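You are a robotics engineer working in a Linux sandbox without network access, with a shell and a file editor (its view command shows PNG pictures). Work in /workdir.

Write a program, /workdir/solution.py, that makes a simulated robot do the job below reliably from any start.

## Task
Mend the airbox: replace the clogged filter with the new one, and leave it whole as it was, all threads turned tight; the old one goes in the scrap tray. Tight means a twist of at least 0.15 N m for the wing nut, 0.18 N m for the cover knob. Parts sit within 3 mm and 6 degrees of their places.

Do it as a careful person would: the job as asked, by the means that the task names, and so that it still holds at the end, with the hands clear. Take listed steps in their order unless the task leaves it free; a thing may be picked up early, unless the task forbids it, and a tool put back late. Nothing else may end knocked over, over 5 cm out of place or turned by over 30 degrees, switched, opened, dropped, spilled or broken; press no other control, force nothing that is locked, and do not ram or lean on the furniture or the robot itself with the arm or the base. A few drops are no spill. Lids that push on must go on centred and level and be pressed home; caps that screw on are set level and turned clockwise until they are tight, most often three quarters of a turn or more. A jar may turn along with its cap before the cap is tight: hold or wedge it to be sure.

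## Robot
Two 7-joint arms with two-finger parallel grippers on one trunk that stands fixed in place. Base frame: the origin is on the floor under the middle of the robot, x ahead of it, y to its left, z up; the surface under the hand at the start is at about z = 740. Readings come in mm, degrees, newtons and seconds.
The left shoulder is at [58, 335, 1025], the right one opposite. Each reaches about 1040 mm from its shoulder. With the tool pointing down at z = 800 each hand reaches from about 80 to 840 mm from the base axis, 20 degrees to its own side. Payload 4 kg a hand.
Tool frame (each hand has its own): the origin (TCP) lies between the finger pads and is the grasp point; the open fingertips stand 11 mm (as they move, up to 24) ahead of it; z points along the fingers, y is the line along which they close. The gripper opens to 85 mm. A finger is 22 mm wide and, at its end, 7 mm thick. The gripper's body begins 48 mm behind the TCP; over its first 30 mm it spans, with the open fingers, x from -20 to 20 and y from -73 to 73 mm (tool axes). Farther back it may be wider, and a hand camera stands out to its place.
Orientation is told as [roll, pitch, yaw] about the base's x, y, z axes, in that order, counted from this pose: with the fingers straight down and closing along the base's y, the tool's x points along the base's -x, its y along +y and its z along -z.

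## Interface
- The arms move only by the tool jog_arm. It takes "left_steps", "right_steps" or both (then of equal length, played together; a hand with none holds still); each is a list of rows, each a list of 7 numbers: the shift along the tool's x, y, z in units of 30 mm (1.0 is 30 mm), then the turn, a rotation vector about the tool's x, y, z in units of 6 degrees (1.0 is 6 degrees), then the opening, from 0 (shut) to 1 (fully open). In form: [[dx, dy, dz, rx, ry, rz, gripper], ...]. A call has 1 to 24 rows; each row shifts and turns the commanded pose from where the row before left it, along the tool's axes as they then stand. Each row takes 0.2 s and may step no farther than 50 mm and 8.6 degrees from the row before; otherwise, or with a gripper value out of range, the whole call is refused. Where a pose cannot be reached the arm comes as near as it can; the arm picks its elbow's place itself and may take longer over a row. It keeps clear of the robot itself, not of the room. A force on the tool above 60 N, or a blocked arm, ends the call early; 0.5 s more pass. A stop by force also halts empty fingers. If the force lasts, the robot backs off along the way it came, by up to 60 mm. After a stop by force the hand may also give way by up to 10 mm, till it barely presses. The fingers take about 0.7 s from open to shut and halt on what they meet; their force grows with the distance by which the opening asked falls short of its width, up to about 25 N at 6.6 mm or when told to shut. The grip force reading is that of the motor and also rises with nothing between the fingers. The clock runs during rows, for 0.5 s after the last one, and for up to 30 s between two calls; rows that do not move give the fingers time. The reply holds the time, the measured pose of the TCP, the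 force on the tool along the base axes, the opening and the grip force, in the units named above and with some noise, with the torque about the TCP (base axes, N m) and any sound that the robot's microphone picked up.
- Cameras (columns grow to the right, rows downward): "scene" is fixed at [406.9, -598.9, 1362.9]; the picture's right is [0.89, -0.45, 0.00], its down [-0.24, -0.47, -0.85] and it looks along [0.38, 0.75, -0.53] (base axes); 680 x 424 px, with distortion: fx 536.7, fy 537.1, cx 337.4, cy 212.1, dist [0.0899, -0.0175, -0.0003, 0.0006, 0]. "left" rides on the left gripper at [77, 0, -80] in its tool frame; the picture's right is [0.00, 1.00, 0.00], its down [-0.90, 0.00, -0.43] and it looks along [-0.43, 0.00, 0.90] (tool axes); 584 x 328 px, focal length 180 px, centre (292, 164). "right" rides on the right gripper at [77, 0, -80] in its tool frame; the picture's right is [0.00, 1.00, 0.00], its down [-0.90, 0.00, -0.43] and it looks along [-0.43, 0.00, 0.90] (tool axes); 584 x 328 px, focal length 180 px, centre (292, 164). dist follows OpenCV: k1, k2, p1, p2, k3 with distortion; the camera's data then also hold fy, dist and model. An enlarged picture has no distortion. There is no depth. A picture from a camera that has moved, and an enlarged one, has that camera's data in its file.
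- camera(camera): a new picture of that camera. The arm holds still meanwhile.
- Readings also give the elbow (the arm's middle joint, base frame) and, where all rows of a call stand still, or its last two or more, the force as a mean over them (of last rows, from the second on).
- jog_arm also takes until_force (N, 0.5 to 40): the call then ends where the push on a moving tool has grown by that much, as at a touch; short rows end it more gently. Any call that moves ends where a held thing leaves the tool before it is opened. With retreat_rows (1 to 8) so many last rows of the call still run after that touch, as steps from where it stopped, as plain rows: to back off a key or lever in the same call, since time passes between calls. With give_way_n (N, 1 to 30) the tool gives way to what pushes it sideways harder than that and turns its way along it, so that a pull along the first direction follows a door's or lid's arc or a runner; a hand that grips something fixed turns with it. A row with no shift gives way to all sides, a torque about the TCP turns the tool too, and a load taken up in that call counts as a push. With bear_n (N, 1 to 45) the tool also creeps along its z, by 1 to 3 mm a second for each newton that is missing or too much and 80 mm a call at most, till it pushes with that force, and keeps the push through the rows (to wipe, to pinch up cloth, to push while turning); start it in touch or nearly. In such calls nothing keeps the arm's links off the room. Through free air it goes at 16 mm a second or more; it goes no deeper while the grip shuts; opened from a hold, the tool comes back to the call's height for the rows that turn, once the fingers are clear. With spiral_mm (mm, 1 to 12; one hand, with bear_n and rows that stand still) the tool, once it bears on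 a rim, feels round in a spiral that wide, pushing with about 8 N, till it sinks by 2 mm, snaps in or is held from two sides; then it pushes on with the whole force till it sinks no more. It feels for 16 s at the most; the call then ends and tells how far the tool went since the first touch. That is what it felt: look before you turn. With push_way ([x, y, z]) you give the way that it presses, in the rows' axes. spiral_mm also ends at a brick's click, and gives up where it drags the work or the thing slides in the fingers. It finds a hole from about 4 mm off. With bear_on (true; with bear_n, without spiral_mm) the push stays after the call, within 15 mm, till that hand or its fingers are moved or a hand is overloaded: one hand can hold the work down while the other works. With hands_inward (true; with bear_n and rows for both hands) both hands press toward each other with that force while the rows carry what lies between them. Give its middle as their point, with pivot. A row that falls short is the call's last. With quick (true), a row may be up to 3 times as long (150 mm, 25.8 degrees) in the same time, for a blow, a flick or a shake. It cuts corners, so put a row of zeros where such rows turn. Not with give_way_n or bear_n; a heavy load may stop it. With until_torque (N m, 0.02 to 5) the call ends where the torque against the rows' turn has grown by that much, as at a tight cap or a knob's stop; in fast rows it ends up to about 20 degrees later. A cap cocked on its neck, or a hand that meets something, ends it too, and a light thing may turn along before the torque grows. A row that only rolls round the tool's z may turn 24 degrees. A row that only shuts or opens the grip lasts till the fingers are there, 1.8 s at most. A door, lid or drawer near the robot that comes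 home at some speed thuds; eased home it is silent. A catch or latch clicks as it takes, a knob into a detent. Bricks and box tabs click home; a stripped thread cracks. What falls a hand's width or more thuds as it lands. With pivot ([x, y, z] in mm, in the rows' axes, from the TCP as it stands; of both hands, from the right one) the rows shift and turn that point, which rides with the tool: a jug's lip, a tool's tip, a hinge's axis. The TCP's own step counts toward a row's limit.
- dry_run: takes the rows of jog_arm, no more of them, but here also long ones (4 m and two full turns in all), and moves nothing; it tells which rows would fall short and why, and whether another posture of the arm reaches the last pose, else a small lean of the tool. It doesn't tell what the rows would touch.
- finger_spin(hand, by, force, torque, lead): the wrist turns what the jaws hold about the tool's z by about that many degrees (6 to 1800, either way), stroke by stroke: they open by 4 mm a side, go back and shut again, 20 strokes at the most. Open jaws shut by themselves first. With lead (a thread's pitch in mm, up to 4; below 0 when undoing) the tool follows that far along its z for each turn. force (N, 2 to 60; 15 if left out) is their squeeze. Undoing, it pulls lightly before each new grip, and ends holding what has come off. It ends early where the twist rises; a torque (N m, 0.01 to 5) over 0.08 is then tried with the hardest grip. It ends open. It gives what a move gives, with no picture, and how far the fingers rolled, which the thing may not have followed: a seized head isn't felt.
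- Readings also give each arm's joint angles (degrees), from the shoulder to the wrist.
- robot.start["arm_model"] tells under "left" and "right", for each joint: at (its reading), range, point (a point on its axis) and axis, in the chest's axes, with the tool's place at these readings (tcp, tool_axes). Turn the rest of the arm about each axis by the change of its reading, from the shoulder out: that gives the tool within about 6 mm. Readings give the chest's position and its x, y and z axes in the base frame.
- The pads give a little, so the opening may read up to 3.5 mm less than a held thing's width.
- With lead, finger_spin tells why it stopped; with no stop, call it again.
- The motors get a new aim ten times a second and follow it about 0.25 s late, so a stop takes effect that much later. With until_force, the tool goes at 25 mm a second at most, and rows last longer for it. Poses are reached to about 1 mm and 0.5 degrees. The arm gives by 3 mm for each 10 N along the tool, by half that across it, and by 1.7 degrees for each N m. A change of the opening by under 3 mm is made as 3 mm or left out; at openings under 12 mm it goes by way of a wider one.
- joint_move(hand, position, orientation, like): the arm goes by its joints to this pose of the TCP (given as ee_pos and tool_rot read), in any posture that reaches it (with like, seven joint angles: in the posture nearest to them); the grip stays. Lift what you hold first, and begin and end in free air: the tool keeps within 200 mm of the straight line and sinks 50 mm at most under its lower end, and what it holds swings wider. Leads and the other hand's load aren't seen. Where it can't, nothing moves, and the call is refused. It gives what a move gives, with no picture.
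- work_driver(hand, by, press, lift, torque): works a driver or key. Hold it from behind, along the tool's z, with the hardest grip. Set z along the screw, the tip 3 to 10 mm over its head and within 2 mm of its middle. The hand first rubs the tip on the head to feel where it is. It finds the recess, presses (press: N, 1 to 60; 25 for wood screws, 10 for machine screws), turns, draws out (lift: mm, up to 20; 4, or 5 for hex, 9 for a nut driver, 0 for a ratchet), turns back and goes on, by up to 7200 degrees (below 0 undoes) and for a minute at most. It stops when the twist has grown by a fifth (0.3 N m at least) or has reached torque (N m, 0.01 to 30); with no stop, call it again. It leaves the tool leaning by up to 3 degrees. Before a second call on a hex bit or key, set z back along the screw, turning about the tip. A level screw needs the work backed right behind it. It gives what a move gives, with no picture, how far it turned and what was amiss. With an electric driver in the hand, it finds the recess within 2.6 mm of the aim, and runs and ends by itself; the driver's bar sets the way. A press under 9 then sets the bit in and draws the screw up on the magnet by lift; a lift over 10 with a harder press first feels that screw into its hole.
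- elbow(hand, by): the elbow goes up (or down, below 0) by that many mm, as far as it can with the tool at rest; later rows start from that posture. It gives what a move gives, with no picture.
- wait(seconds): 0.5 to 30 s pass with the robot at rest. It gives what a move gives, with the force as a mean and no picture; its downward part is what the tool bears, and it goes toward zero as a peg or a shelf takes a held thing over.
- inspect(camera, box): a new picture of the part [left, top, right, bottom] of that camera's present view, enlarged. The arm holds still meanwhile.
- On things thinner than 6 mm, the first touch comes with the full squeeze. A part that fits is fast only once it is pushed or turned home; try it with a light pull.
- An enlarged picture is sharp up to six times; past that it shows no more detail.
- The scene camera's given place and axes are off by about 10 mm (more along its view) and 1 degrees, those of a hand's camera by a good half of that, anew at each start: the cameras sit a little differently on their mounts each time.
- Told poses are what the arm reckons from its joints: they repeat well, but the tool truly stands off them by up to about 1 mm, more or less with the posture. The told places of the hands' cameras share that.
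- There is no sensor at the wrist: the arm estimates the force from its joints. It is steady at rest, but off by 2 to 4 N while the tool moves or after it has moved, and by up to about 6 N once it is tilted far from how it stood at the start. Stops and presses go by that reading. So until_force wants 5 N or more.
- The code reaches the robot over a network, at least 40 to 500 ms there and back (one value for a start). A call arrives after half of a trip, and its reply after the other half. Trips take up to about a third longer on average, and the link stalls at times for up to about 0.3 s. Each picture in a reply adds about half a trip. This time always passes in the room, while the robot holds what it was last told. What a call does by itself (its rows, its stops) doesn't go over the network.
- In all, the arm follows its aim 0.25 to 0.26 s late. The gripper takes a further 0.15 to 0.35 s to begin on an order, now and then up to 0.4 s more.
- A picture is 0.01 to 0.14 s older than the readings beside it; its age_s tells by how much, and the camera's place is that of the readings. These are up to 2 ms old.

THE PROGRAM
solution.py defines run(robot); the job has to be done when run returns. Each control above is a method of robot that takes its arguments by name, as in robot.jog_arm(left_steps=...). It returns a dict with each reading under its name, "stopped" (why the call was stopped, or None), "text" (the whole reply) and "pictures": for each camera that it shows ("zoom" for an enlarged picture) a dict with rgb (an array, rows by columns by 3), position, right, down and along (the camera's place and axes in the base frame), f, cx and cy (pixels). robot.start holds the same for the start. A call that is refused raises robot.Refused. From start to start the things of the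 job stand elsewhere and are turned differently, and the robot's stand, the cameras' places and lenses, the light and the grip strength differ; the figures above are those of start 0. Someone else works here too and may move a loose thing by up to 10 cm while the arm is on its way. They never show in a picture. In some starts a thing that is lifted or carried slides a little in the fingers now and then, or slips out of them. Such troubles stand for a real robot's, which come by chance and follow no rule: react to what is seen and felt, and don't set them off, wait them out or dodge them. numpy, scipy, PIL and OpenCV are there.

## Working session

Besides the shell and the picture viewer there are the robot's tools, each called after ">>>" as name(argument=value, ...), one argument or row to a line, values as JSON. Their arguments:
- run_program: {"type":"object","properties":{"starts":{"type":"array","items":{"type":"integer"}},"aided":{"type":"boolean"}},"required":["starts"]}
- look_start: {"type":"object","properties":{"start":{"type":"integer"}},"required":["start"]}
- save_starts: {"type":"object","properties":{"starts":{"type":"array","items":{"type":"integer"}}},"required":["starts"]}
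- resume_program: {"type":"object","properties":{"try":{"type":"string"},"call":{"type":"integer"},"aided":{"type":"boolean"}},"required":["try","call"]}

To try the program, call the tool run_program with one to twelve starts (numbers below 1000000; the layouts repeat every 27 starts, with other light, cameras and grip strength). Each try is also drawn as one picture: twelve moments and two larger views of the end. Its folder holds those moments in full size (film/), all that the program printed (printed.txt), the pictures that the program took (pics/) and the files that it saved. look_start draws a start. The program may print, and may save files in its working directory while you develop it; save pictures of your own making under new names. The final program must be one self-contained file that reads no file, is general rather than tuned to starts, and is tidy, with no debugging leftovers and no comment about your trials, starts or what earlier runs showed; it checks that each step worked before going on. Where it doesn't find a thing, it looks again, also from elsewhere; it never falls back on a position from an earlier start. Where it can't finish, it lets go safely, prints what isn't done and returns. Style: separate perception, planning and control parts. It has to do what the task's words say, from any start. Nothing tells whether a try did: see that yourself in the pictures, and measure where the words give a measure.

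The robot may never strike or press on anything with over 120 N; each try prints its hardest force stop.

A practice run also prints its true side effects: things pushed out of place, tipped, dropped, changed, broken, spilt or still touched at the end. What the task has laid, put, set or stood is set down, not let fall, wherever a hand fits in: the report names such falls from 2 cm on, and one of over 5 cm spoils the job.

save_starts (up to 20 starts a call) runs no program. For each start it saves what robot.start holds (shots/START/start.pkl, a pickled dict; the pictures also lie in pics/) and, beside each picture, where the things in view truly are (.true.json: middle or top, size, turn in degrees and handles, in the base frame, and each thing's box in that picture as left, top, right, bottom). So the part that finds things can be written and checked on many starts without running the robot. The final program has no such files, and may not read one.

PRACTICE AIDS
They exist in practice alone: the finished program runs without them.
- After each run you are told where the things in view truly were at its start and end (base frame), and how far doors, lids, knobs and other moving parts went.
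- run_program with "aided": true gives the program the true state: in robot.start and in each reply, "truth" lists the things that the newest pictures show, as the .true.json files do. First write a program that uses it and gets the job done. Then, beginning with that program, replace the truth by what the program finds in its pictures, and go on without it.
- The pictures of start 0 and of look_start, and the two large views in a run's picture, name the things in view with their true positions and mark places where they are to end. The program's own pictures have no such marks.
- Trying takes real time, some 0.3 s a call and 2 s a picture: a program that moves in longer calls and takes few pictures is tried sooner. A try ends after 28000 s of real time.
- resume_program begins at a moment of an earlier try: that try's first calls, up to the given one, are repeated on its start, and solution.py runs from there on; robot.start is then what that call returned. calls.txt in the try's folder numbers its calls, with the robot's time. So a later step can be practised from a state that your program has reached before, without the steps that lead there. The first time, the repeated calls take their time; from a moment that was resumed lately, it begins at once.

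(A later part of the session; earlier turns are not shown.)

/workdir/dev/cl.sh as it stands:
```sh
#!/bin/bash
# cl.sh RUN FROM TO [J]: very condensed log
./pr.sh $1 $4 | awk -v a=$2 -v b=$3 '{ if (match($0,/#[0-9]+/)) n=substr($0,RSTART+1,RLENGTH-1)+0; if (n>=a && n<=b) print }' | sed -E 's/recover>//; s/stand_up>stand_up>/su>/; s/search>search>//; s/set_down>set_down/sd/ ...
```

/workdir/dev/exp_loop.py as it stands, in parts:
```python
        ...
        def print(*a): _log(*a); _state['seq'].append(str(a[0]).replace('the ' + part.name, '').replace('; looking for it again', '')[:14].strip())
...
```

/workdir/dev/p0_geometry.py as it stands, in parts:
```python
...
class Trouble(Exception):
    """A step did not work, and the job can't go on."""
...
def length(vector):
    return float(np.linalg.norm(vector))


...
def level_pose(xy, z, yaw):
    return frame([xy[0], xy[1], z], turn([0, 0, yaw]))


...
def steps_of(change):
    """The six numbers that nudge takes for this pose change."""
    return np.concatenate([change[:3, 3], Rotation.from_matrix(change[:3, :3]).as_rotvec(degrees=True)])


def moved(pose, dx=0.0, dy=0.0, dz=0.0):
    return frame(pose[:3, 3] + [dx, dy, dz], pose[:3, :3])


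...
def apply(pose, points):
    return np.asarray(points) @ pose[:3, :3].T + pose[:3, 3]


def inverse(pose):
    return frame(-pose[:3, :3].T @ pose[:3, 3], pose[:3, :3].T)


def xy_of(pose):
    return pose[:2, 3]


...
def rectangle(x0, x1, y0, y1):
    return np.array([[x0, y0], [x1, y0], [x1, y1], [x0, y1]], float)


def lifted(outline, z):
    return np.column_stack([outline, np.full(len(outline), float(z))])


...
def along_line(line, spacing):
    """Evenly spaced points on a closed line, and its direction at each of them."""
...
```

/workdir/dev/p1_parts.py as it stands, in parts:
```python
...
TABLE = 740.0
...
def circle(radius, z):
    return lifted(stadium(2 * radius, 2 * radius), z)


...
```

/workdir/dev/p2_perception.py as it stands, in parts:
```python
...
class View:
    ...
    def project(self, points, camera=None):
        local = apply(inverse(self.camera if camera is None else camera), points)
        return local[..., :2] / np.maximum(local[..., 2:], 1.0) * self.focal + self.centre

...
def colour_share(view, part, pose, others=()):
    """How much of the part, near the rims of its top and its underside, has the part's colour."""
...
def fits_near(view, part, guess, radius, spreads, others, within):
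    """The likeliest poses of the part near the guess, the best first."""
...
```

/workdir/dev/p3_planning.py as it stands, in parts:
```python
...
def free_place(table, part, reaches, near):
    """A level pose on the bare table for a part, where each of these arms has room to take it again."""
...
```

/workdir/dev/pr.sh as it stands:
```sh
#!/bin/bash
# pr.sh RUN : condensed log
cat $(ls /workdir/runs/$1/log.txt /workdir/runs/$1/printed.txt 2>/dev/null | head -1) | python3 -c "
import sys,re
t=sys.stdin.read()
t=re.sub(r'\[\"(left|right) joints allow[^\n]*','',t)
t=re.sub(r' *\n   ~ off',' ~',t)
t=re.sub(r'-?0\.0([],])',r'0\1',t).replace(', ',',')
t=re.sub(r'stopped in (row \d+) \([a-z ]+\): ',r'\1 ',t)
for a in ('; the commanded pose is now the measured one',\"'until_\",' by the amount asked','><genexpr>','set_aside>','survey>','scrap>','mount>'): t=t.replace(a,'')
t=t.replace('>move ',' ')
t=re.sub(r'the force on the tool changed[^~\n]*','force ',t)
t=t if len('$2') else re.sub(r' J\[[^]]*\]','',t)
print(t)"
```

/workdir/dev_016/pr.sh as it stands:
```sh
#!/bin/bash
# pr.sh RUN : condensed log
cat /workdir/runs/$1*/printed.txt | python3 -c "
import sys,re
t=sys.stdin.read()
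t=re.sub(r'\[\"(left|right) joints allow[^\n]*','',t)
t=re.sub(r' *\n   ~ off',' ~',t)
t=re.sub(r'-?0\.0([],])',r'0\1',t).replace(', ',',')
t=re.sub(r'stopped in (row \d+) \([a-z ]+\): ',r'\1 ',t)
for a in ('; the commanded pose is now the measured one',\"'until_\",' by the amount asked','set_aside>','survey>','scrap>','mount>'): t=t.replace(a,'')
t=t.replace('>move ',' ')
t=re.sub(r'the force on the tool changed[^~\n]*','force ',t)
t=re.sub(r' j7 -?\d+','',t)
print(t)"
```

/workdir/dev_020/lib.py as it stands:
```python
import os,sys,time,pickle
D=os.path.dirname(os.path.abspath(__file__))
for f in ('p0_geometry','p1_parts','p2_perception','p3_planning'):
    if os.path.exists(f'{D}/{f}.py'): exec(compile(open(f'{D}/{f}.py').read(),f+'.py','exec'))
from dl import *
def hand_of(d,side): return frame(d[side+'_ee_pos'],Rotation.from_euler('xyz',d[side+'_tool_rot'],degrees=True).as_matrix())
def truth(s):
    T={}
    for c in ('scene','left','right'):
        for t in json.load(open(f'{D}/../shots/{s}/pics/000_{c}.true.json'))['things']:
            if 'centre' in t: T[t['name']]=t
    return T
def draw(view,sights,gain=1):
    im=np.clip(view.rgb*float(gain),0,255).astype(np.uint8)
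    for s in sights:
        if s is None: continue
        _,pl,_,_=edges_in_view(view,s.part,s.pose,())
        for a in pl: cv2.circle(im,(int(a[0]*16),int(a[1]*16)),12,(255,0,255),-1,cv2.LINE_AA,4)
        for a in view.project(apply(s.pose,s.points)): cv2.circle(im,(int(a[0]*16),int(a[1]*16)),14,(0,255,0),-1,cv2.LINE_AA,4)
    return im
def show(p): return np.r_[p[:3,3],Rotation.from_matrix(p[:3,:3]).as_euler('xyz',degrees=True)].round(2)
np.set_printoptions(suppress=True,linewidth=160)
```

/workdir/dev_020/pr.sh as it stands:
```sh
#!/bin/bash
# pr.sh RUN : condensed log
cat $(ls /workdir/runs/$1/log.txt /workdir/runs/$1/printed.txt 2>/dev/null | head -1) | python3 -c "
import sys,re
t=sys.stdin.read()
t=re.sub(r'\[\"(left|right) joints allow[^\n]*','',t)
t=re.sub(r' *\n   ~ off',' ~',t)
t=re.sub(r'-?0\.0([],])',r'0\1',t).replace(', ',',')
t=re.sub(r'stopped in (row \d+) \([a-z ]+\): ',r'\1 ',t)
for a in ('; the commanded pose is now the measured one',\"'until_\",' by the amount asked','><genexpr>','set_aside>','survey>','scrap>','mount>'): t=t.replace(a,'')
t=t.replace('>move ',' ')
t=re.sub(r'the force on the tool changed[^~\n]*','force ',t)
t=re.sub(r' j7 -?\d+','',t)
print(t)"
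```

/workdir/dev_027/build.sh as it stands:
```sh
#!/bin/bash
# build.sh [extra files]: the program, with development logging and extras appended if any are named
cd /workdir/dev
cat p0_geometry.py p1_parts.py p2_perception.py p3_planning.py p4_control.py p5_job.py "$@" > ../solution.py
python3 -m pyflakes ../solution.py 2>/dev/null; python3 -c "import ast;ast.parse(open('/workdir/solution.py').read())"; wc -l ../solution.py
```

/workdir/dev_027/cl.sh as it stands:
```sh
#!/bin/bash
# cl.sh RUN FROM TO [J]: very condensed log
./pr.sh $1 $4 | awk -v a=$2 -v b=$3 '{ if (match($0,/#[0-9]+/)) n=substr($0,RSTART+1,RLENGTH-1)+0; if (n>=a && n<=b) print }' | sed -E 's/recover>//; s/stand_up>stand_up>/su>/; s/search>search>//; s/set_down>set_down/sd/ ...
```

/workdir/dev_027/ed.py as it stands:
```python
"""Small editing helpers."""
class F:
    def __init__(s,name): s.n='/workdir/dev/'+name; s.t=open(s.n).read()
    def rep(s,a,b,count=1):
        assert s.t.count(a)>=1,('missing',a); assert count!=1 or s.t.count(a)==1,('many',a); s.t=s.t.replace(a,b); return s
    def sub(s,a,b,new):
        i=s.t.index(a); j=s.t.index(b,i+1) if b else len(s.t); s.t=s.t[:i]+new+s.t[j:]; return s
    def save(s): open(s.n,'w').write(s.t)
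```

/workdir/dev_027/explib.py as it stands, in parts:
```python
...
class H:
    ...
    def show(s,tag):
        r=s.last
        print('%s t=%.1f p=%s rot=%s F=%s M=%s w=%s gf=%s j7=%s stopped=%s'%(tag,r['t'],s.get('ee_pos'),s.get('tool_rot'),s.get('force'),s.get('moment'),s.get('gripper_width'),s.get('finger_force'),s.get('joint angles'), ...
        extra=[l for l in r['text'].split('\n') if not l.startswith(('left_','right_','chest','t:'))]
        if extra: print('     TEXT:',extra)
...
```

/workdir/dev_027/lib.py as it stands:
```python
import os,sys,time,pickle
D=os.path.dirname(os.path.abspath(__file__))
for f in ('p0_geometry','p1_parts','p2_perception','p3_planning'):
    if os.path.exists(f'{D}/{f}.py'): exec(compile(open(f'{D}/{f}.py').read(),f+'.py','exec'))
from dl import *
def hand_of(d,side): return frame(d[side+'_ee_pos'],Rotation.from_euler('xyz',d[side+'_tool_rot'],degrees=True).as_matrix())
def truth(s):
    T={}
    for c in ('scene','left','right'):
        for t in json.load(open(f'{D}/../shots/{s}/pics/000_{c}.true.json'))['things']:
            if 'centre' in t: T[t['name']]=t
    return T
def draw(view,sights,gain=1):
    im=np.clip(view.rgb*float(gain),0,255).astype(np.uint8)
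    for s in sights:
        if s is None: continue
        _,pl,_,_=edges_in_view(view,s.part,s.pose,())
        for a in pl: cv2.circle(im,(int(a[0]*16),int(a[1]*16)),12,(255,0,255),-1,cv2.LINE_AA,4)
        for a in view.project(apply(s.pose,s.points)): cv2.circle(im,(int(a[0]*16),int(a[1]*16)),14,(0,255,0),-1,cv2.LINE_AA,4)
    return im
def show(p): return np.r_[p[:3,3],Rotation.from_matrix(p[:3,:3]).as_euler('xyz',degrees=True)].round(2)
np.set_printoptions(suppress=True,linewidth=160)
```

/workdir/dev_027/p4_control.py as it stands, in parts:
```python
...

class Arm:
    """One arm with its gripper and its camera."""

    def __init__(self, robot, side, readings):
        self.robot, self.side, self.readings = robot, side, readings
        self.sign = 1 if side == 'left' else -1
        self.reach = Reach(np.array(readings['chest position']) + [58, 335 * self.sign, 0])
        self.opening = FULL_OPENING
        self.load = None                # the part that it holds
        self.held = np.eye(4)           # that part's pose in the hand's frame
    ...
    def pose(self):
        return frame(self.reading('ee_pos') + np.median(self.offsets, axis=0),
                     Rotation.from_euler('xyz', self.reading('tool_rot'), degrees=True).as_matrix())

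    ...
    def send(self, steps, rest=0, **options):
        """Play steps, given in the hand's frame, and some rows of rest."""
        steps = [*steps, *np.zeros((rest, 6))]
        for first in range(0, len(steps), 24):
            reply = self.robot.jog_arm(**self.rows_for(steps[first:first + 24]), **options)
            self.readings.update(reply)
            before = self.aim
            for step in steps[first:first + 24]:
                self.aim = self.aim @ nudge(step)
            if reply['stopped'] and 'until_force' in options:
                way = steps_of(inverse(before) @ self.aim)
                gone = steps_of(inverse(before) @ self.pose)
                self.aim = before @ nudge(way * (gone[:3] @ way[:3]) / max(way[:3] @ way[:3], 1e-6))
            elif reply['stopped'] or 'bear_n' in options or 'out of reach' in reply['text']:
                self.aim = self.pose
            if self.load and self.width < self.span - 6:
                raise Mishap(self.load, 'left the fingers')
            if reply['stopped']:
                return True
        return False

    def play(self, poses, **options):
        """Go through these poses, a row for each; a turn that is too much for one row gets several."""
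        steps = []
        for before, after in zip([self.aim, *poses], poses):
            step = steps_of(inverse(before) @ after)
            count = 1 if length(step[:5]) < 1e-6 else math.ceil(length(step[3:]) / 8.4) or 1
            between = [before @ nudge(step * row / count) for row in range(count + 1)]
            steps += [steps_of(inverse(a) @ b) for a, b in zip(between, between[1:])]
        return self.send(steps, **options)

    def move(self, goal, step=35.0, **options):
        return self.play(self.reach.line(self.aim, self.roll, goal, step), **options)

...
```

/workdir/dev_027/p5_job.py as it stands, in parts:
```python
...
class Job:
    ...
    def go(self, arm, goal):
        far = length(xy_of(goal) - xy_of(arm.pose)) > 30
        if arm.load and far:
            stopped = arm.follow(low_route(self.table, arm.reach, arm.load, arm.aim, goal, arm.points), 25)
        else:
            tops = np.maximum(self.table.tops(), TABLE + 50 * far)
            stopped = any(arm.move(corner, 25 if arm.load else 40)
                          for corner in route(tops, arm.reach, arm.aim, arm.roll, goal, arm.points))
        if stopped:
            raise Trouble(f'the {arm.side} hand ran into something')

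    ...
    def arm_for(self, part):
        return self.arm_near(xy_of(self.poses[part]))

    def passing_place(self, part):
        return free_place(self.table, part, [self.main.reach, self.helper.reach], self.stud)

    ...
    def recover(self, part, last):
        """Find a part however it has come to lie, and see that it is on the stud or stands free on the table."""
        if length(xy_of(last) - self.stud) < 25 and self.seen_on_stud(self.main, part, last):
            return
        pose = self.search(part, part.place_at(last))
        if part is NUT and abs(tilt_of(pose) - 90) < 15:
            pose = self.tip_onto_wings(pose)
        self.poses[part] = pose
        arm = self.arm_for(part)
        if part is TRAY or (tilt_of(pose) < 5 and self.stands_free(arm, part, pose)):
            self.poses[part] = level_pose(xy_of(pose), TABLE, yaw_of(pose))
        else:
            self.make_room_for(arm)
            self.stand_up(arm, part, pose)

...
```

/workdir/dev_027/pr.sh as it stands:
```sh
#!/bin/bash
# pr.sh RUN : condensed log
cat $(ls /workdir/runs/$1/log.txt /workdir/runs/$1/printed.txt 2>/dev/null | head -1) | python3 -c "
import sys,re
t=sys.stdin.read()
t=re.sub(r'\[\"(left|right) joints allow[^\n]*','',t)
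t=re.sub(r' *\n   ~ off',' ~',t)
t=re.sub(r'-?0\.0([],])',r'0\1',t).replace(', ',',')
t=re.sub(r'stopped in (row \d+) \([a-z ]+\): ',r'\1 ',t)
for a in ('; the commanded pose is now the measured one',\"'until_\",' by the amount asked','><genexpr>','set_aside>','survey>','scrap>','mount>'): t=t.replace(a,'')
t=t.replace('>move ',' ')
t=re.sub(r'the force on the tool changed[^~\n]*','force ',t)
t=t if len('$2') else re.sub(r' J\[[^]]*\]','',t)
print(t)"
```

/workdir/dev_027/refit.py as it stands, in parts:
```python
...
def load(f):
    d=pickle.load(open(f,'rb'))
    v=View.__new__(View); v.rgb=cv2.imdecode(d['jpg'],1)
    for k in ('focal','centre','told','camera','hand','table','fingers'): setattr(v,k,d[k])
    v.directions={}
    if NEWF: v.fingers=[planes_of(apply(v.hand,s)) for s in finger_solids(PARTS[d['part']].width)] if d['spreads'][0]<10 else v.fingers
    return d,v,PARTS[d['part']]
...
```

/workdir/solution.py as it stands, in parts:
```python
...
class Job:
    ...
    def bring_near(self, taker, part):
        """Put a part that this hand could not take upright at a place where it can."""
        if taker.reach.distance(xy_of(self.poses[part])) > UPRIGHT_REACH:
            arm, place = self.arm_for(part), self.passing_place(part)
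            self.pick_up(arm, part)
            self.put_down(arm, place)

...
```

```bash
cd /workdir/dev; cat > /tmp/e.py <<'EOF'
from ed import F
f=F('p4_control.py')
f.sub("            before = self.aim\n","            elif reply['stopped'] or",'''            aims = list(itertools.accumulate(map(nudge, steps[first:first + 24]), np.matmul, initial=self.aim))
            self.aim = aims[-1]
            if reply['stopped'] and 'until_force' in options:
                self.aim = stopping_point(aims, self.pose[:3, 3])
''')
f.rep('''    def play(self, poses, **options):''','''    def take_stock(self):
        """In free air the hand is where it was told to be. Where the readings say otherwise, go by them and tell so."""
        off = steps_of(inverse(self.aim) @ self.pose)
        astray = length(off[:3]) > 3.5 or length(off[3:]) > 0.9
        if astray:
            self.aim = self.pose
        return astray

    def play(self, poses, **options):''')
f.rep('''class Arm:
''','''def stopping_point(aims, point):
    """The pose on a straight way through these aims that is abreast of a point."""
    way = aims[-1][:3, 3] - aims[0][:3, 3]
    nearest = min(aims, key=lambda aim: length(aim[:3, 3] - point))
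    return moved(nearest, *(way * ((point - nearest[:3, 3]) @ way) / max(way @ way, 1e-6)))


class Arm:
''')
f.save()
f=F('p5_job.py')
f.rep('''        far = length(xy_of(goal) - xy_of(arm.pose)) > 30
''','''        arm.take_stock()
        far = length(xy_of(goal) - xy_of(arm.pose)) > 30
''')
f.rep('''        if stopped:
            raise Trouble(f'the {arm.side} hand ran into something')''','''        if stopped or (arm.take_stock() and arm.move(goal)):
            raise Trouble(f'the {arm.side} hand ran into something')''')
f.rep('''            arm, place = self.arm_for(part), self.passing_place(part)
''','''            arm = self.arm_for(part)
            place = free_place(self.table, part, [arm.reach], self.stud) if arm is taker else self.passing_place(part)
''')
f.save()
EOF
PYTHONPATH=. python3 /tmp/e.py; ./build.sh dbg.py; grep -n "def send" -A22 p4_control.py
```

```text
1985 ../solution.py
117:    def send(self, steps, rest=0, **options):
118-        """Play steps, given in the hand's frame, and some rows of rest."""
119-        steps = [*steps, *np.zeros((rest, 6))]
120-        for first in range(0, len(steps), 24):
121-            reply = self.robot.jog_arm(**self.rows_for(steps[first:first + 24]), **options)
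122-            self.readings.update(reply)
123-            aims = list(itertools.accumulate(map(nudge, steps[first:first + 24]), np.matmul, initial=self.aim))
124-            self.aim = aims[-1]
125-            if reply['stopped'] and 'until_force' in options:
126-                self.aim = stopping_point(aims, self.pose[:3, 3])
127-            elif reply['stopped'] or 'bear_n' in options or 'out of reach' in reply['text']:
128-                self.aim = self.pose
129-            if self.load and self.width < self.span - 6:
130-                raise Mishap(self.load, 'left the fingers')
131-            if reply['stopped']:
132-                return True
133-        return False
134-
135-    def take_stock(self):
136-        """In free air the hand is where it was told to be. Where the readings say otherwise, go by them and tell so."""
137-        off = steps_of(inverse(self.aim) @ self.pose)
138-        astray = length(off[:3]) > 3.5 or length(off[3:]) > 0.9
139-        if astray:
```

>>> run_program(
  starts=[60,6,87,55,59,61,62,64,65,67,68,70],
  aided=true,
)

```text
start 60: the program ran to its end; ended at 1296 s after 552 calls; force stops 0; side effects: none; picture: runs/030_start60/film.png
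truly, at the start (base frame, mm): new filter middle [802.0, 268.0, 765.0], turned 24.0 degrees; airbox cover middle [566.0, 424.0, 819.0], turned -45.0 degrees; cover knob middle [566.0, 424.0, 878.0], turned -45.0 degrees; scrap tray top [478.0, 659.0, 744.0], turned -55.0 degrees; scrap tray middle [478.0, 659.0, 755.0], turned -55.0 degrees; leaflet middle [719.0, 716.0, 873.0], turned -42.0 degrees
truly, at the end (base frame, mm): new filter middle [566.0, 424.0, 795.0], turned -45.0 degrees; airbox cover middle [566.0, 424.0, 819.0], turned -45.0 degrees; cover knob middle [566.0, 424.0, 878.0], turned -60.0 degrees; clogged filter middle [477.0, 658.0, 769.0], turned 125.0 degrees; scrap tray top [478.0, 659.0, 744.0], turned -55.0 degrees; scrap tray middle [478.0, 659.0, 755.0], turned -55.0 degrees; leaflet middle [719.0, 716.0, 873.0], turned -42.0 degrees
#302 the sealing plate was missed by the fingers; looking for it again
#552 real seconds 1484

start 6: the program ran to its end; ended at 1040 s after 518 calls; force stops 0; side effects: none; picture: runs/030_start6/film.png
truly, at the start (base frame, mm): new filter middle [802.0, 268.0, 765.0], turned 24.0 degrees; airbox cover middle [566.0, 424.0, 819.0], turned -45.0 degrees; cover knob middle [566.0, 424.0, 878.0], turned -45.0 degrees; scrap tray top [478.0, 659.0, 744.0], turned -55.0 degrees; scrap tray middle [478.0, 659.0, 755.0], turned -55.0 degrees
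truly, at the end (base frame, mm): new filter middle [566.0, 424.0, 795.0], turned -45.0 degrees; airbox cover middle [566.0, 424.0, 819.0], turned -45.0 degrees; cover knob middle [566.0, 424.0, 878.0], turned -55.0 degrees; clogged filter middle [478.0, 656.0, 769.0], turned 124.0 degrees; scrap tray middle [478.0, 659.0, 755.0], turned -55.0 degrees; leaflet middle [719.0, 716.0, 873.0], turned -42.0 degrees
#197 the sealing plate left the fingers; looking for it again
#518 real seconds 1246

start 87: the program ran to its end; ended at 740 s after 463 calls; force stops 0; side effects: none; picture: runs/030_start87/film.png
truly, at the start (base frame, mm): new filter middle [802.0, 268.0, 765.0], turned 24.0 degrees; airbox cover middle [566.0, 424.0, 819.0], turned -45.0 degrees; cover knob middle [566.0, 424.0, 878.0], turned -45.0 degrees; scrap tray top [478.0, 659.0, 744.0], turned -55.0 degrees; scrap tray middle [478.0, 659.0, 755.0], turned -55.0 degrees
truly, at the end (base frame, mm): new filter middle [802.0, 268.0, 765.0], turned 24.0 degrees; sealing plate middle [510.0, 305.0, 745.0], turned -60.0 degrees; airbox cover middle [630.0, 215.0, 789.0], turned -12.0 degrees; cover knob middle [434.0, 499.0, 750.0], turned -157.0 degrees; clogged filter middle [477.0, 659.0, 769.0], turned 125.0 degrees; scrap tray top [478.0, 659.0, 744.0], turned -55.0 degrees
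#233 the scrap tray is not as it was; looking for it again
#448 joint move
#463 stopping: the scrap tray is lost
#463 not done: put the clogged filter in the tray; fit the new filter; fit the sealing plate; fit the wing nut; fit the cover; fit the cover knob
#463 real seconds 834

start 55: the program ran to its end; ended at 1371 s after 576 calls; force stops 0; side effects: none; picture: runs/030_start55/film.png
truly, at the start (base frame, mm): new filter middle [616.0, -230.0, 765.0], turned -17.0 degrees; airbox cover middle [650.0, 0.0, 819.0], turned -90.0 degrees; cover knob middle [650.0, 0.0, 878.0], turned -90.0 degrees; scrap tray top [635.0, 250.0, 744.0], turned -54.0 degrees; scrap tray middle [635.0, 250.0, 755.0], turned -54.0 degrees
truly, at the end (base frame, mm): new filter middle [651.0, -1.0, 795.0], turned -90.0 degrees; airbox cover middle [650.0, 0.0, 819.0], turned -90.0 degrees; cover knob middle [650.0, 0.0, 878.0], turned -105.0 degrees; clogged filter middle [634.0, 253.0, 769.0], turned -54.0 degrees; scrap tray top [635.0, 250.0, 744.0], turned -54.0 degrees; scrap tray middle [635.0, 250.0, 755.0], turned -54.0 degrees
#185 the wing nut left the fingers; looking for it again
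#286 the new filter left the fingers; looking for it again
#576 real seconds 1605

start 59: the program ran to its end; ended at 1072 s after 485 calls; force stops 0; side effects: none; picture: runs/030_start59/film.png
truly, at the start (base frame, mm): new filter middle [472.0, -18.0, 765.0], turned 122.0 degrees; airbox cover middle [600.0, 0.0, 819.0], turned -90.0 degrees; cover knob middle [600.0, 0.0, 878.0], turned -90.0 degrees; scrap tray top [471.0, 183.0, 744.0], turned -83.0 degrees; scrap tray middle [471.0, 183.0, 755.0], turned -83.0 degrees
truly, at the end (base frame, mm): new filter middle [601.0, 0.0, 795.0], turned 90.0 degrees; airbox cover middle [600.0, -1.0, 819.0], turned -90.0 degrees; cover knob middle [600.0, 0.0, 878.0], turned -97.0 degrees; clogged filter middle [471.0, 184.0, 769.0], turned -83.0 degrees; scrap tray middle [471.0, 183.0, 755.0], turned -83.0 degrees
#485 real seconds 1235

start 61: the program ran to its end; ended at 1263 s after 589 calls; force stops 0; side effects: none; picture: runs/030_start61/film.png
truly, at the start (base frame, mm): new filter middle [504.0, -309.0, 765.0], turned -148.0 degrees; airbox cover middle [650.0, -50.0, 819.0], turned -90.0 degrees; cover knob middle [650.0, -50.0, 878.0], turned -90.0 degrees; scrap tray top [729.0, 200.0, 744.0], turned -126.0 degrees; scrap tray middle [729.0, 200.0, 755.0], turned -126.0 degrees
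truly, at the end (base frame, mm): new filter middle [650.0, -49.0, 795.0], turned -90.0 degrees; airbox cover middle [650.0, -50.0, 819.0], turned -90.0 degrees; cover knob middle [650.0, -50.0, 878.0], turned -105.0 degrees; clogged filter middle [732.0, 197.0, 769.0], turned -126.0 degrees; scrap tray top [729.0, 200.0, 744.0], turned -126.0 degrees
#230 the clogged filter was missed by the fingers; looking for it again
#260 the clogged filter was missed by the fingers; looking for it again
#589 real seconds 1452

start 62: the program ran to its end; ended at 1601 s after 699 calls; force stops 0; side effects: none; picture: runs/030_start62/film.png
truly, at the start (base frame, mm): new filter middle [542.0, 5.0, 765.0], turned 167.0 degrees; airbox cover middle [650.0, 50.0, 819.0], turned -90.0 degrees; cover knob middle [650.0, 50.0, 878.0], turned -90.0 degrees; scrap tray top [608.0, 256.0, 744.0], turned -111.0 degrees; scrap tray middle [608.0, 256.0, 755.0], turned -111.0 degrees
truly, at the end (base frame, mm): new filter middle [651.0, 50.0, 795.0], turned 90.0 degrees; airbox cover middle [650.0, 50.0, 819.0], turned -90.0 degrees; cover knob middle [650.0, 50.0, 878.0], turned -108.0 degrees; clogged filter middle [612.0, 253.0, 769.0], turned 64.0 degrees; scrap tray middle [608.0, 256.0, 755.0], turned -111.0 degrees
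#222 the scrap tray is not as it was; looking for it again
#699 real seconds 1745

start 64: the program ran to its end; ended at 1164 s after 568 calls; force stops 0; side effects: none; picture: runs/030_start64/film.png
truly, at the start (base frame, mm): new filter middle [493.0, -169.0, 765.0], turned 26.0 degrees; airbox cover middle [600.0, -50.0, 819.0], turned -90.0 degrees; cover knob middle [600.0, -50.0, 878.0], turned -90.0 degrees; scrap tray top [468.0, 167.0, 744.0], turned -117.0 degrees; scrap tray middle [468.0, 167.0, 755.0], turned -117.0 degrees
truly, at the end (base frame, mm): new filter middle [600.0, -50.0, 795.0], turned 90.0 degrees; airbox cover middle [600.0, -50.0, 819.0], turned -90.0 degrees; cover knob middle [600.0, -50.0, 878.0], turned -110.0 degrees; clogged filter middle [466.0, 167.0, 769.0], turned -117.0 degrees; scrap tray top [468.0, 167.0, 744.0], turned -117.0 degrees; scrap tray middle [468.0, 167.0, 755.0], turned -117.0 degrees
#260 the sealing plate was missed by the fingers; looking for it again
#568 real seconds 1429

start 65: the program ran to its end; ended at 1172 s after 548 calls; force stops 0; side effects: none; picture: runs/030_start65/film.png
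truly, at the start (base frame, mm): new filter middle [499.0, 40.0, 765.0], turned -176.0 degrees; airbox cover middle [650.0, 100.0, 819.0], turned -90.0 degrees; cover knob middle [650.0, 100.0, 878.0], turned -90.0 degrees; scrap tray top [644.0, 351.0, 744.0], turned -95.0 degrees; scrap tray middle [644.0, 351.0, 755.0], turned -95.0 degrees
truly, at the end (base frame, mm): new filter middle [651.0, 100.0, 795.0], turned 90.0 degrees; airbox cover middle [650.0, 100.0, 819.0], turned -90.0 degrees; cover knob middle [650.0, 100.0, 878.0], turned -99.0 degrees; clogged filter middle [646.0, 350.0, 769.0], turned 85.0 degrees; scrap tray top [644.0, 351.0, 744.0], turned -95.0 degrees; scrap tray middle [644.0, 351.0, 755.0], turned -95.0 degrees
#4 joint move
#282 the sealing plate was missed by the fingers; looking for it again
#548 real seconds 1394

start 67: the program ran to its end; ended at 1327 s after 592 calls; force stops 0; side effects: none; picture: runs/030_start67/film.png
truly, at the start (base frame, mm): new filter middle [611.0, -232.0, 765.0], turned 120.0 degrees; airbox cover middle [600.0, 0.0, 819.0], turned -90.0 degrees; cover knob middle [600.0, 0.0, 878.0], turned -90.0 degrees; scrap tray top [489.0, 236.0, 744.0], turned -82.0 degrees; scrap tray middle [489.0, 236.0, 755.0], turned -82.0 degrees
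truly, at the end (base frame, mm): new filter middle [601.0, 0.0, 795.0], turned 90.0 degrees; airbox cover middle [599.0, 0.0, 819.0], turned -90.0 degrees; cover knob middle [600.0, 0.0, 878.0], turned -109.0 degrees; clogged filter middle [489.0, 239.0, 769.0], turned -82.0 degrees; scrap tray middle [489.0, 236.0, 755.0], turned -82.0 degrees
#267 the new filter left the fingers; looking for it again
#353 the wing nut left the fingers; looking for it again
#592 real seconds 1505

start 68: the program ran to its end; ended at 1365 s after 596 calls; force stops 0; side effects: none; picture: runs/030_start68/film.png
truly, at the start (base frame, mm): new filter middle [446.0, -125.0, 765.0], turned 144.0 degrees; airbox cover middle [600.0, -50.0, 819.0], turned -90.0 degrees; cover knob middle [600.0, -50.0, 878.0], turned -90.0 degrees; scrap tray top [565.0, 195.0, 744.0], turned -83.0 degrees; scrap tray middle [565.0, 195.0, 755.0], turned -83.0 degrees
truly, at the end (base frame, mm): new filter middle [600.0, -49.0, 795.0], turned -90.0 degrees; airbox cover middle [599.0, -49.0, 819.0], turned -88.0 degrees; cover knob middle [600.0, -50.0, 878.0], turned -99.0 degrees; clogged filter middle [564.0, 197.0, 769.0], turned 97.0 degrees; scrap tray top [565.0, 195.0, 744.0], turned -83.0 degrees; scrap tray middle [565.0, 195.0, 755.0], turned -83.0 degrees
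#234 the clogged filter left the fingers; looking for it again
#596 real seconds 1645

start 70: the program ran to its end; ended at 1056 s after 499 calls; force stops 0; side effects: none; picture: runs/030_start70/film.png
truly, at the start (base frame, mm): new filter middle [579.0, -177.0, 765.0], turned 50.0 degrees; airbox cover middle [650.0, 0.0, 819.0], turned -90.0 degrees; cover knob middle [650.0, 0.0, 878.0], turned -90.0 degrees; scrap tray top [711.0, 240.0, 744.0], turned -78.0 degrees
truly, at the end (base frame, mm): new filter middle [650.0, -1.0, 795.0], turned -90.0 degrees; airbox cover middle [649.0, 0.0, 819.0], turned -90.0 degrees; cover knob middle [650.0, 0.0, 878.0], turned -108.0 degrees; clogged filter middle [711.0, 241.0, 769.0], turned -78.0 degrees
#499 real seconds 1235
```

```bash
cd /workdir/dev; for r in ../runs/0{27,29,30}_start*; do echo -n "$(basename $r): "; grep -a "LOC.*scrap tray" $r/log.txt | sed -E 's/.*scrap tray (ok|NONE) shares \[([0-9.]*).*col ([0-9.A-Za-z]*).*/\1:\2\/\3/' | head -7 | tr '\n' ' '; echo; done; W=190 ./cl.sh 030_start61 218 262 | grep  "LOC.*find_on\|shut_on\|CAL\|missed"; for a in "60 296 302" "64 254 260" "65 276 282"; do set -- $a;  W=190 ./cl.sh 030_start$1 $2 $(($3+30)) | grep  "LOC.*find_on\|shut_on\|CAL\|missed" | head -4; done
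```

```text
027_start1: ok:0.91/0.99 ok:0.92/0.89 ok:0.95/0.84 
027_start10: ok:0.91/0.7 ok:0.78/0.97 ok:0.95/0.99 ok:0.58/0.78 
027_start11: ok:0.86/0.99 ok:0.81/0.51 ok:0.8/0.25 
027_start13: ok:0.91/0.91 ok:0.9/0.93 ok:0.9/0.84 
027_start14: ok:0.94/1.0 ok:0.95/0.86 ok:0.9/0.84 
027_start15: ok:0.91/1.0 ok:0.93/0.91 ok:0.94/0.93 ok:0.94/0.84 
027_start16: ok:0.92/1.0 ok:0.86/0.87 ok:0.86/0.85 
027_start2: ok:0.92/0.98 ok:0.67/0.9 ok:0.58/0.56 
027_start4: ok:0.78/0.98 ok:0.78/0.76 ok:0.62/0.63 ok:0.75/0.43 
027_start5: ok:0.91/0.66 NONE:0.55/0.39 NONE:0.34/0.48 NONE:0.19/0.39 ok:0.92/0.94 NONE:0.39/0.36 NONE:0.35/0.22 
027_start7: ok:0.89/0.96 ok:0.66/0.73 ok:0.91/0.61 
027_start8: ok:0.88/1.0 ok:0.96/0.93 ok:0.96/0.62 
029_start1: ok:0.91/0.99 ok:0.96/0.85 ok:0.91/0.83 
029_start28: ok:0.91/0.99 ok:0.95/0.89 ok:0.96/0.81 ok:0.96/0.84 
029_start29: ok:0.92/0.95 NONE:0.33/0.55 ok:0.9/0.98 NONE:0.34/0.69 ok:0.97/1.0 ok:0.64/0.87 ok:0.74/0.78 
029_start31: ok:0.9/0.99 ok:0.93/0.89 ok:0.9/0.53 
029_start34: ok:0.89/0.97 ok:0.93/0.63 ok:0.91/0.56 
029_start37: ok:0.97/0.92 ok:0.77/0.88 ok:0.9/0.69 
029_start42: ok:0.86/1.0 ok:0.91/0.9 ok:0.86/0.82 
029_start54: ok:0.91/1.0 ok:0.96/0.89 ok:0.9/0.84 
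029_start57: ok:0.89/0.94 ok:0.73/0.78 ok:0.97/0.69 
029_start60: ok:0.91/0.86 ok:0.59/0.72 ok:0.8/0.4 
029_start63: ok:0.89/1.0 ok:0.97/0.92 ok:0.94/0.84 
029_start66: ok:0.9/1.0 ok:0.9/0.96 ok:0.96/0.81 
030_start55: ok:0.87/0.91 ok:0.91/0.93 ok:0.95/0.86 
030_start59: ok:0.93/0.7 ok:0.95/0.85 ok:0.95/0.82 
030_start6: ok:0.89/0.98 ok:0.96/0.86 ok:0.76/0.49 
030_start60: ok:0.91/0.85 ok:0.62/0.65 ok:0.76/0.45 
030_start61: ok:0.85/0.87 ok:0.68/0.78 ok:0.97/0.8 ok:0.56/0.81 ok:0.63/0.63 
030_start62: ok:0.82/0.98 NONE:0.5/0.77 NONE:0.48/0.39 NONE:0.49/0.59 ok:0.58/0.51 NONE:0.47/0.48 NONE:0.36/0.43 
030_start64: ok:0.9/0.85 ok:0.96/0.96 ok:0.76/0.64 
030_start65: ok:0.88/1.0 ok:0.9/0.71 ok:0.9/0.46 
030_start67: ok:0.96/0.9 ok:0.9/0.88 ok:0.96/0.83 
030_start68: ok:0.93/1.0 ok:0.9/0.9 ok:0.94/0.91 ok:0.86/0.85 
030_start70: ok:0.91/1.0 ok:0.95/0.89 ok:0.9/0.85 
030_start87: ok:0.89/0.94 ok:0.79/0.69 ok:0.84/0.4 NONE:0.73/0.23 ok:0.6/0.27 ok:0.61/0.37 ok:0.68/0.38 
   LOC #222 find_on_table>look scrap tray ok shares [0.68,0.66,0.66] col 0.78 pose [735.98,201.08,729.11,0,0,53.95] TRUE [729.0,200] 740.0 -126.0 0
   LOC #224 pick_up>find_on_table>look clogged filter ok shares [0.95,0.94,0.94] col 0.87 pose [503.02,141.93,739.79,0,0,-132.59] TRUE [496.0,142.0] 740.0 -132.0 0
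#230 l pick_up>grasp>close_in>shut_on g0  -> [503.3,142.4,814.0] [0.4,0.1,-132.6] F[-1.3,3.8,12.9] w0.0 
the clogged filter was missed by the fingers; looking for it again
   CAL [0,-0.03,-0.06,0.04,0,0] {'clogged filter': ([517.95,122.02,739.7,-0.06,0.16,47.96],[518.0,122.1,764.7],0)} 0.28 TRUE [([518.0,123.0,765.0],-132.0,0)]
   LOC #252 find_on_table>look scrap tray ok shares [0.97,0.64,0.61] col 0.8 pose [734.02,198.77,729.88,0,0,54.02] TRUE [729.0,200] 740.0 -126.0 0
   LOC #255 pick_up>find_on_table>look clogged filter ok shares [0.93,0.93,0.93] col 0.88 pose [525.05,122.83,739.76,0,0,-131.89] TRUE [518.0,123.0] 740.0 -132.0 0
#260 l pick_up>grasp>close_in>shut_on g0  -> [526.9,122.0,813.8] [0.5,0,-132.2] F[1.6,-1.2,-1.4] w0.0 STOP row 1 the held thing left the tool 
the clogged filter was missed by the fingers; looking for it again
   LOC #296 pick_up>find_on_table>look sealing plate ok shares [0.93,0.93,0.92] col 1.0 pose [511.59,289.2,740.5,0,0,-39.94] TRUE [512.0,290] 740.0 -35.0 0
#302 l pick_up>grasp>close_in>shut_on g0  -> [512.0,289.9,765.0] [-0.1,0.2,-159.7] F[1.2,-2.1,-0.1] w0.0 
the sealing plate was missed by the fingers; looking for it again
   CAL [0.1,0,-0.02,0.01,0.01,0] {'sealing plate': ([426.72,296.67,740.28,0.19,0.2,0.13],[426.7,296.7,745.3],0)} 0.29 TRUE [([427.0,297.0,745.0],-40,0)]
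#260 r pick_up>grasp>close_in>shut_on g0  -> [674.8,-371.2,765.1] [0,-0.1,178.4] F[-0.6,0.8,1.2] w0.0 
the sealing plate was missed by the fingers; looking for it again
   CAL [0.31,-1.77,-0.07,-0.61,-0.01,0] {'sealing plate': ([651.21,-293.45,740.57,-0.22,0.18,-6.58],[651.2,-293.4,745.6],0)} 0.29 TRUE [([651.0,-294.0,745.0],-148.0,0)]
#286 r stand_up>close_in>shut_on g0  -> [650.7,-294.0,763.9] [0.4,0,-171.5] F[-1.3,2.2,1.3] w41.7 
   LOC #277 pick_up>find_on_table>look sealing plate ok shares [0.93,0.92,0.92] col 1.0 pose [509.62,392.96,740.69,0,0,-50.16] TRUE [509.0,393.0] 740.0 -44.0 0
#282 l pick_up>grasp>close_in>shut_on g0  -> [508.9,392.0,765.0] [0.4,-0.1,-170.8] F[-2.6,0.8,1.2] w0.0 
the sealing plate was missed by the fingers; looking for it again
   CAL [0.01,0.01,-0.06,0,0,0] {'sealing plate': ([520.61,455.17,740.31,-0.45,0.42,-5.31],[520.7,455.2,745.3],1)} 0.41 TRUE [([520,455.0,745.0],-45.0,0)]
```

```bash
cd /workdir/dev; W=200 ./cl.sh 030_start61 223 262 | grep -v "confirm>ho\| ho \|DRY\|LOC.*confirm\|withdraw"; cat > t14.py <<'EOF'
"""t14.py loc.pkl...: draw saved looks"""
from refit import *
ims=[]
for f in sys.argv[1:]:
    d,v,p=load(f); F=fits_near(v,p,d['guess'],d['radius'],d['spreads'],d['others'],d['within'])
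    print(f[-22:],[round(s.share,2) for s in F[:3]],round(colour_share(v,p,F[0].pose,d['others']),2),show(F[0].pose),d['truth'] and d['truth']['centre'])
    ims.append(cv2.resize(draw(v,F[:1]),(640,360)))
if len(ims)%2: ims.append(ims[0]*0)
cv2.imwrite('/tmp/a.png',np.vstack([np.hstack(ims[i:i+2]) for i in range(0,len(ims),2)])[...,::-1])
EOF
OMP_NUM_THREADS=1 python3 t14.py ../runs/030_start87/loc0233.pkl ../runs/030_start62/loc0222.pkl ../runs/030_start61/loc0222.pkl ../runs/030_start70/$(grep -a "LOC.*scrap tray" ../runs/030_start70/log.txt | sed -n 2p | sed -E 's/.*LOC #([0-9]+).*/loc0\1.pkl/')
```

```text
#223 l pick_up>find_on_table>travel>go g85  -> [493.7,140,851.2] [0,-0.3,-133.0] F[1.2,0,-0.9] w85.3 
   LOC #224 pick_up>find_on_table>look clogged filter ok shares [0.95,0.94,0.94] col 0.87 pose [503.02,141.93,739.79,0,0,-132.59] TRUE [496.0,142.0] 740.0 -132.0 0
#225 l pick_up>grasp>travel>go g85  -> [501.6,140.9,850.7] [0,-0.3,-133.0] F[-1.5,-0.5,-1.7] w85.3 
#226 l pick_up>grasp g85  -> [501.7,141.0,818.4] [0,-0.3,-132.9] F[-0.1,1.1,-2.5] w85.3 
#227 l pick_up>grasp>close_in g85 {force': 12} -> [501.1,141.3,806.0] [0,-0.3,-133.0] F[0.5,1.3,-1.9] w85.3 
#228 l pick_up>grasp>close_in>settle g85  -> [502.1,140.6,804.9] [0,-0.3,-133.0] F[0.1,1.5,-1.5] w85.3 
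#229 l pick_up>grasp>close_in>settle g85  -> [502.8,141.4,805.0] [0,-0.3,-133.0] F[0.2,0.7,-1.7] w85.3 
#230 l pick_up>grasp>close_in>shut_on g0  -> [503.3,142.4,814.0] [0.4,0.1,-132.6] F[-1.3,3.8,12.9] w0.0 
the clogged filter was missed by the fingers; looking for it again
#231 l back_off>open g66  -> [503.7,142.2,813.8] [0.2,0.1,-132.7] F[1.3,2.0,-2.0] w66.4 
#234 l make_room_for>park>travel>go g66  -> [419.6,470.8,1030.2] [-0.2,-0.5,-88.9] F[0.3,-1.3,-2.0] w66.4 
#235 r open g85  -> [418.7,-468.8,1030.5] [0,0.1,159.3] F[-0.5,-0.2,3.6] w85.3 
   CAL [0,-0.03,-0.06,0.04,0,0] {'clogged filter': ([517.95,122.02,739.7,-0.06,0.16,47.96],[518.0,122.1,764.7],0)} 0.28 TRUE [([518.0,123.0,765.0],-132.0,0)]
#250 r make_room_for>park>travel>go g85  -> [418.3,-468.6,1029.8] [0.1,-0.2,49.2] F[-0.4,0.1,1.4] w85.3 
#251 l find_on_table>travel>go g66  -> [734.7,200.2,910.8] [0.1,-0.4,-126.2] F[2.0,-0.8,-2.5] w66.4 
   LOC #252 find_on_table>look scrap tray ok shares [0.97,0.64,0.61] col 0.8 pose [734.02,198.77,729.88,0,0,54.02] TRUE [729.0,200] 740.0 -126.0 0
#253 l pick_up>open g85  -> [733.8,199.5,909.8] [0.1,-0.4,-126.2] F[1.9,0.1,-1.7] w85.3 
#254 l pick_up>find_on_table>travel>go g85  -> [515.9,121.2,851.1] [0,-0.1,-132.3] F[2.5,-0.2,0.8] w85.3 
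   LOC #255 pick_up>find_on_table>look clogged filter ok shares [0.93,0.93,0.93] col 0.88 pose [525.05,122.83,739.76,0,0,-131.89] TRUE [518.0,123.0] 740.0 -132.0 0
#256 l pick_up>grasp>travel>go g85  -> [523.3,121.9,851.2] [-0.1,-0.2,-132.3] F[0.7,0.4,-1.3] w85.3 
#257 l pick_up>grasp g85  -> [523.7,121.9,819.4] [-0.1,-0.2,-132.3] F[0.4,0.1,-1.4] w85.3 
#258 l pick_up>grasp>close_in g85 {force': 12} -> [523.2,122.0,806.2] [-0.1,-0.2,-132.3] F[0.5,0.7,-1.9] w85.3 
#259 l pick_up>grasp>close_in>settle g85  -> [524.6,122.3,805.7] [-0.1,-0.2,-132.3] F[0.5,0.8,-2.2] w85.3 
#260 l pick_up>grasp>close_in>shut_on g0  -> [526.9,122.0,813.8] [0.5,0,-132.2] F[1.6,-1.2,-1.4] w0.0 STOP row 1 the held thing left the tool 
the clogged filter was missed by the fingers; looking for it again
#261 l back_off>open g66  -> [526.9,122.0,814.0] [0.5,0,-132.1] F[1.7,-1.4,-1.7] w66.4 
30_start87/loc0233.pkl [0.84, 0.72, 0.65] 0.4 [477.12 666.66 718.11   0.     0.   124.64] [478.0, 659.0, 755.0]
30_start62/loc0222.pkl [0.5, 0.5, 0.5] 0.77 [608.64 255.54 729.08   0.    -0.    68.39] [608.0, 256.0, 755.0]
30_start61/loc0222.pkl [0.68, 0.66, 0.66] 0.78 [735.98 201.08 729.11  -0.    -0.    53.95] [729.0, 200.0, 755.0]
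30_start70/loc0206.pkl [0.95, 0.95, 0.92] 0.89 [710.98 242.82 729.4   -0.    -0.   101.81] [711.0, 240.0, 755.0]
```

View /tmp/a.png

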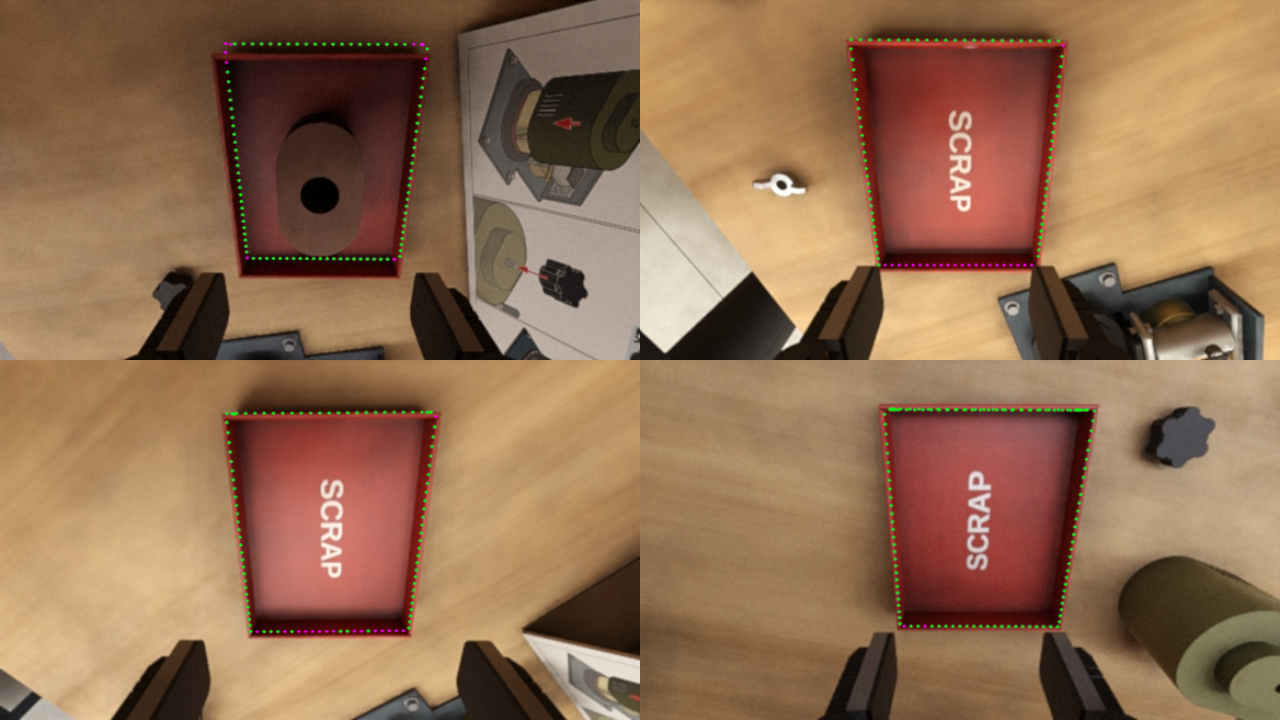

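```bash
cd /workdir/dev; cat > t15.py <<'EOF'
from refit import *
ims=[]
for f in sys.argv[1:]:
    d,v,p=load(f); T=d['truth']; pose=level_pose(T['centre'][:2],TABLE,T['yaw'])
    k=4; im=cv2.resize(v.rgb,None,fx=k,fy=k,interpolation=cv2.INTER_CUBIC)
    for (a,b,z),c in (((80,65,30),(0,255,0)),((77,62,30),(0,255,255)),((77,62,4),(0,0,255)),((80,65,0),(255,255,0))):
        pts=along_line(lifted(rectangle(-a,a,-b,b),z),8)[0]
        for q in (v.project(apply(pose,pts))+.5)*k-.5: cv2.circle(im,(int(q[0]),int(q[1])),1,c,-1)
    P=(v.project(apply(pose,lifted(rectangle(-80,80,-65,65),30)))*k).astype(int)
    for q in P[[0,2]]: ims.append(cv2.resize(cv2.getRectSubPix(im,(200,200),(float(q[0]*.9+P[:,0].mean()*.1),float(q[1]*.9+P[:,1].mean()*.1))),(320,320)))
cv2.imwrite('/tmp/a.png',np.vstack([np.hstack(ims[i:i+4]) for i in range(0,len(ims),4)])[...,::-1])
EOF
OMP_NUM_THREADS=1 python3 t15.py ../runs/030_start87/loc0233.pkl ../runs/030_start62/loc0222.pkl ../runs/030_start70/loc0206.pkl ../runs/030_start59/$(grep -a "LOC.*scrap tray" ../runs/030_start59/log.txt | sed -n 2p | sed -E 's/.*LOC #([0-9]+).*/loc0\1.pkl/')
```

```text
(no output)
```

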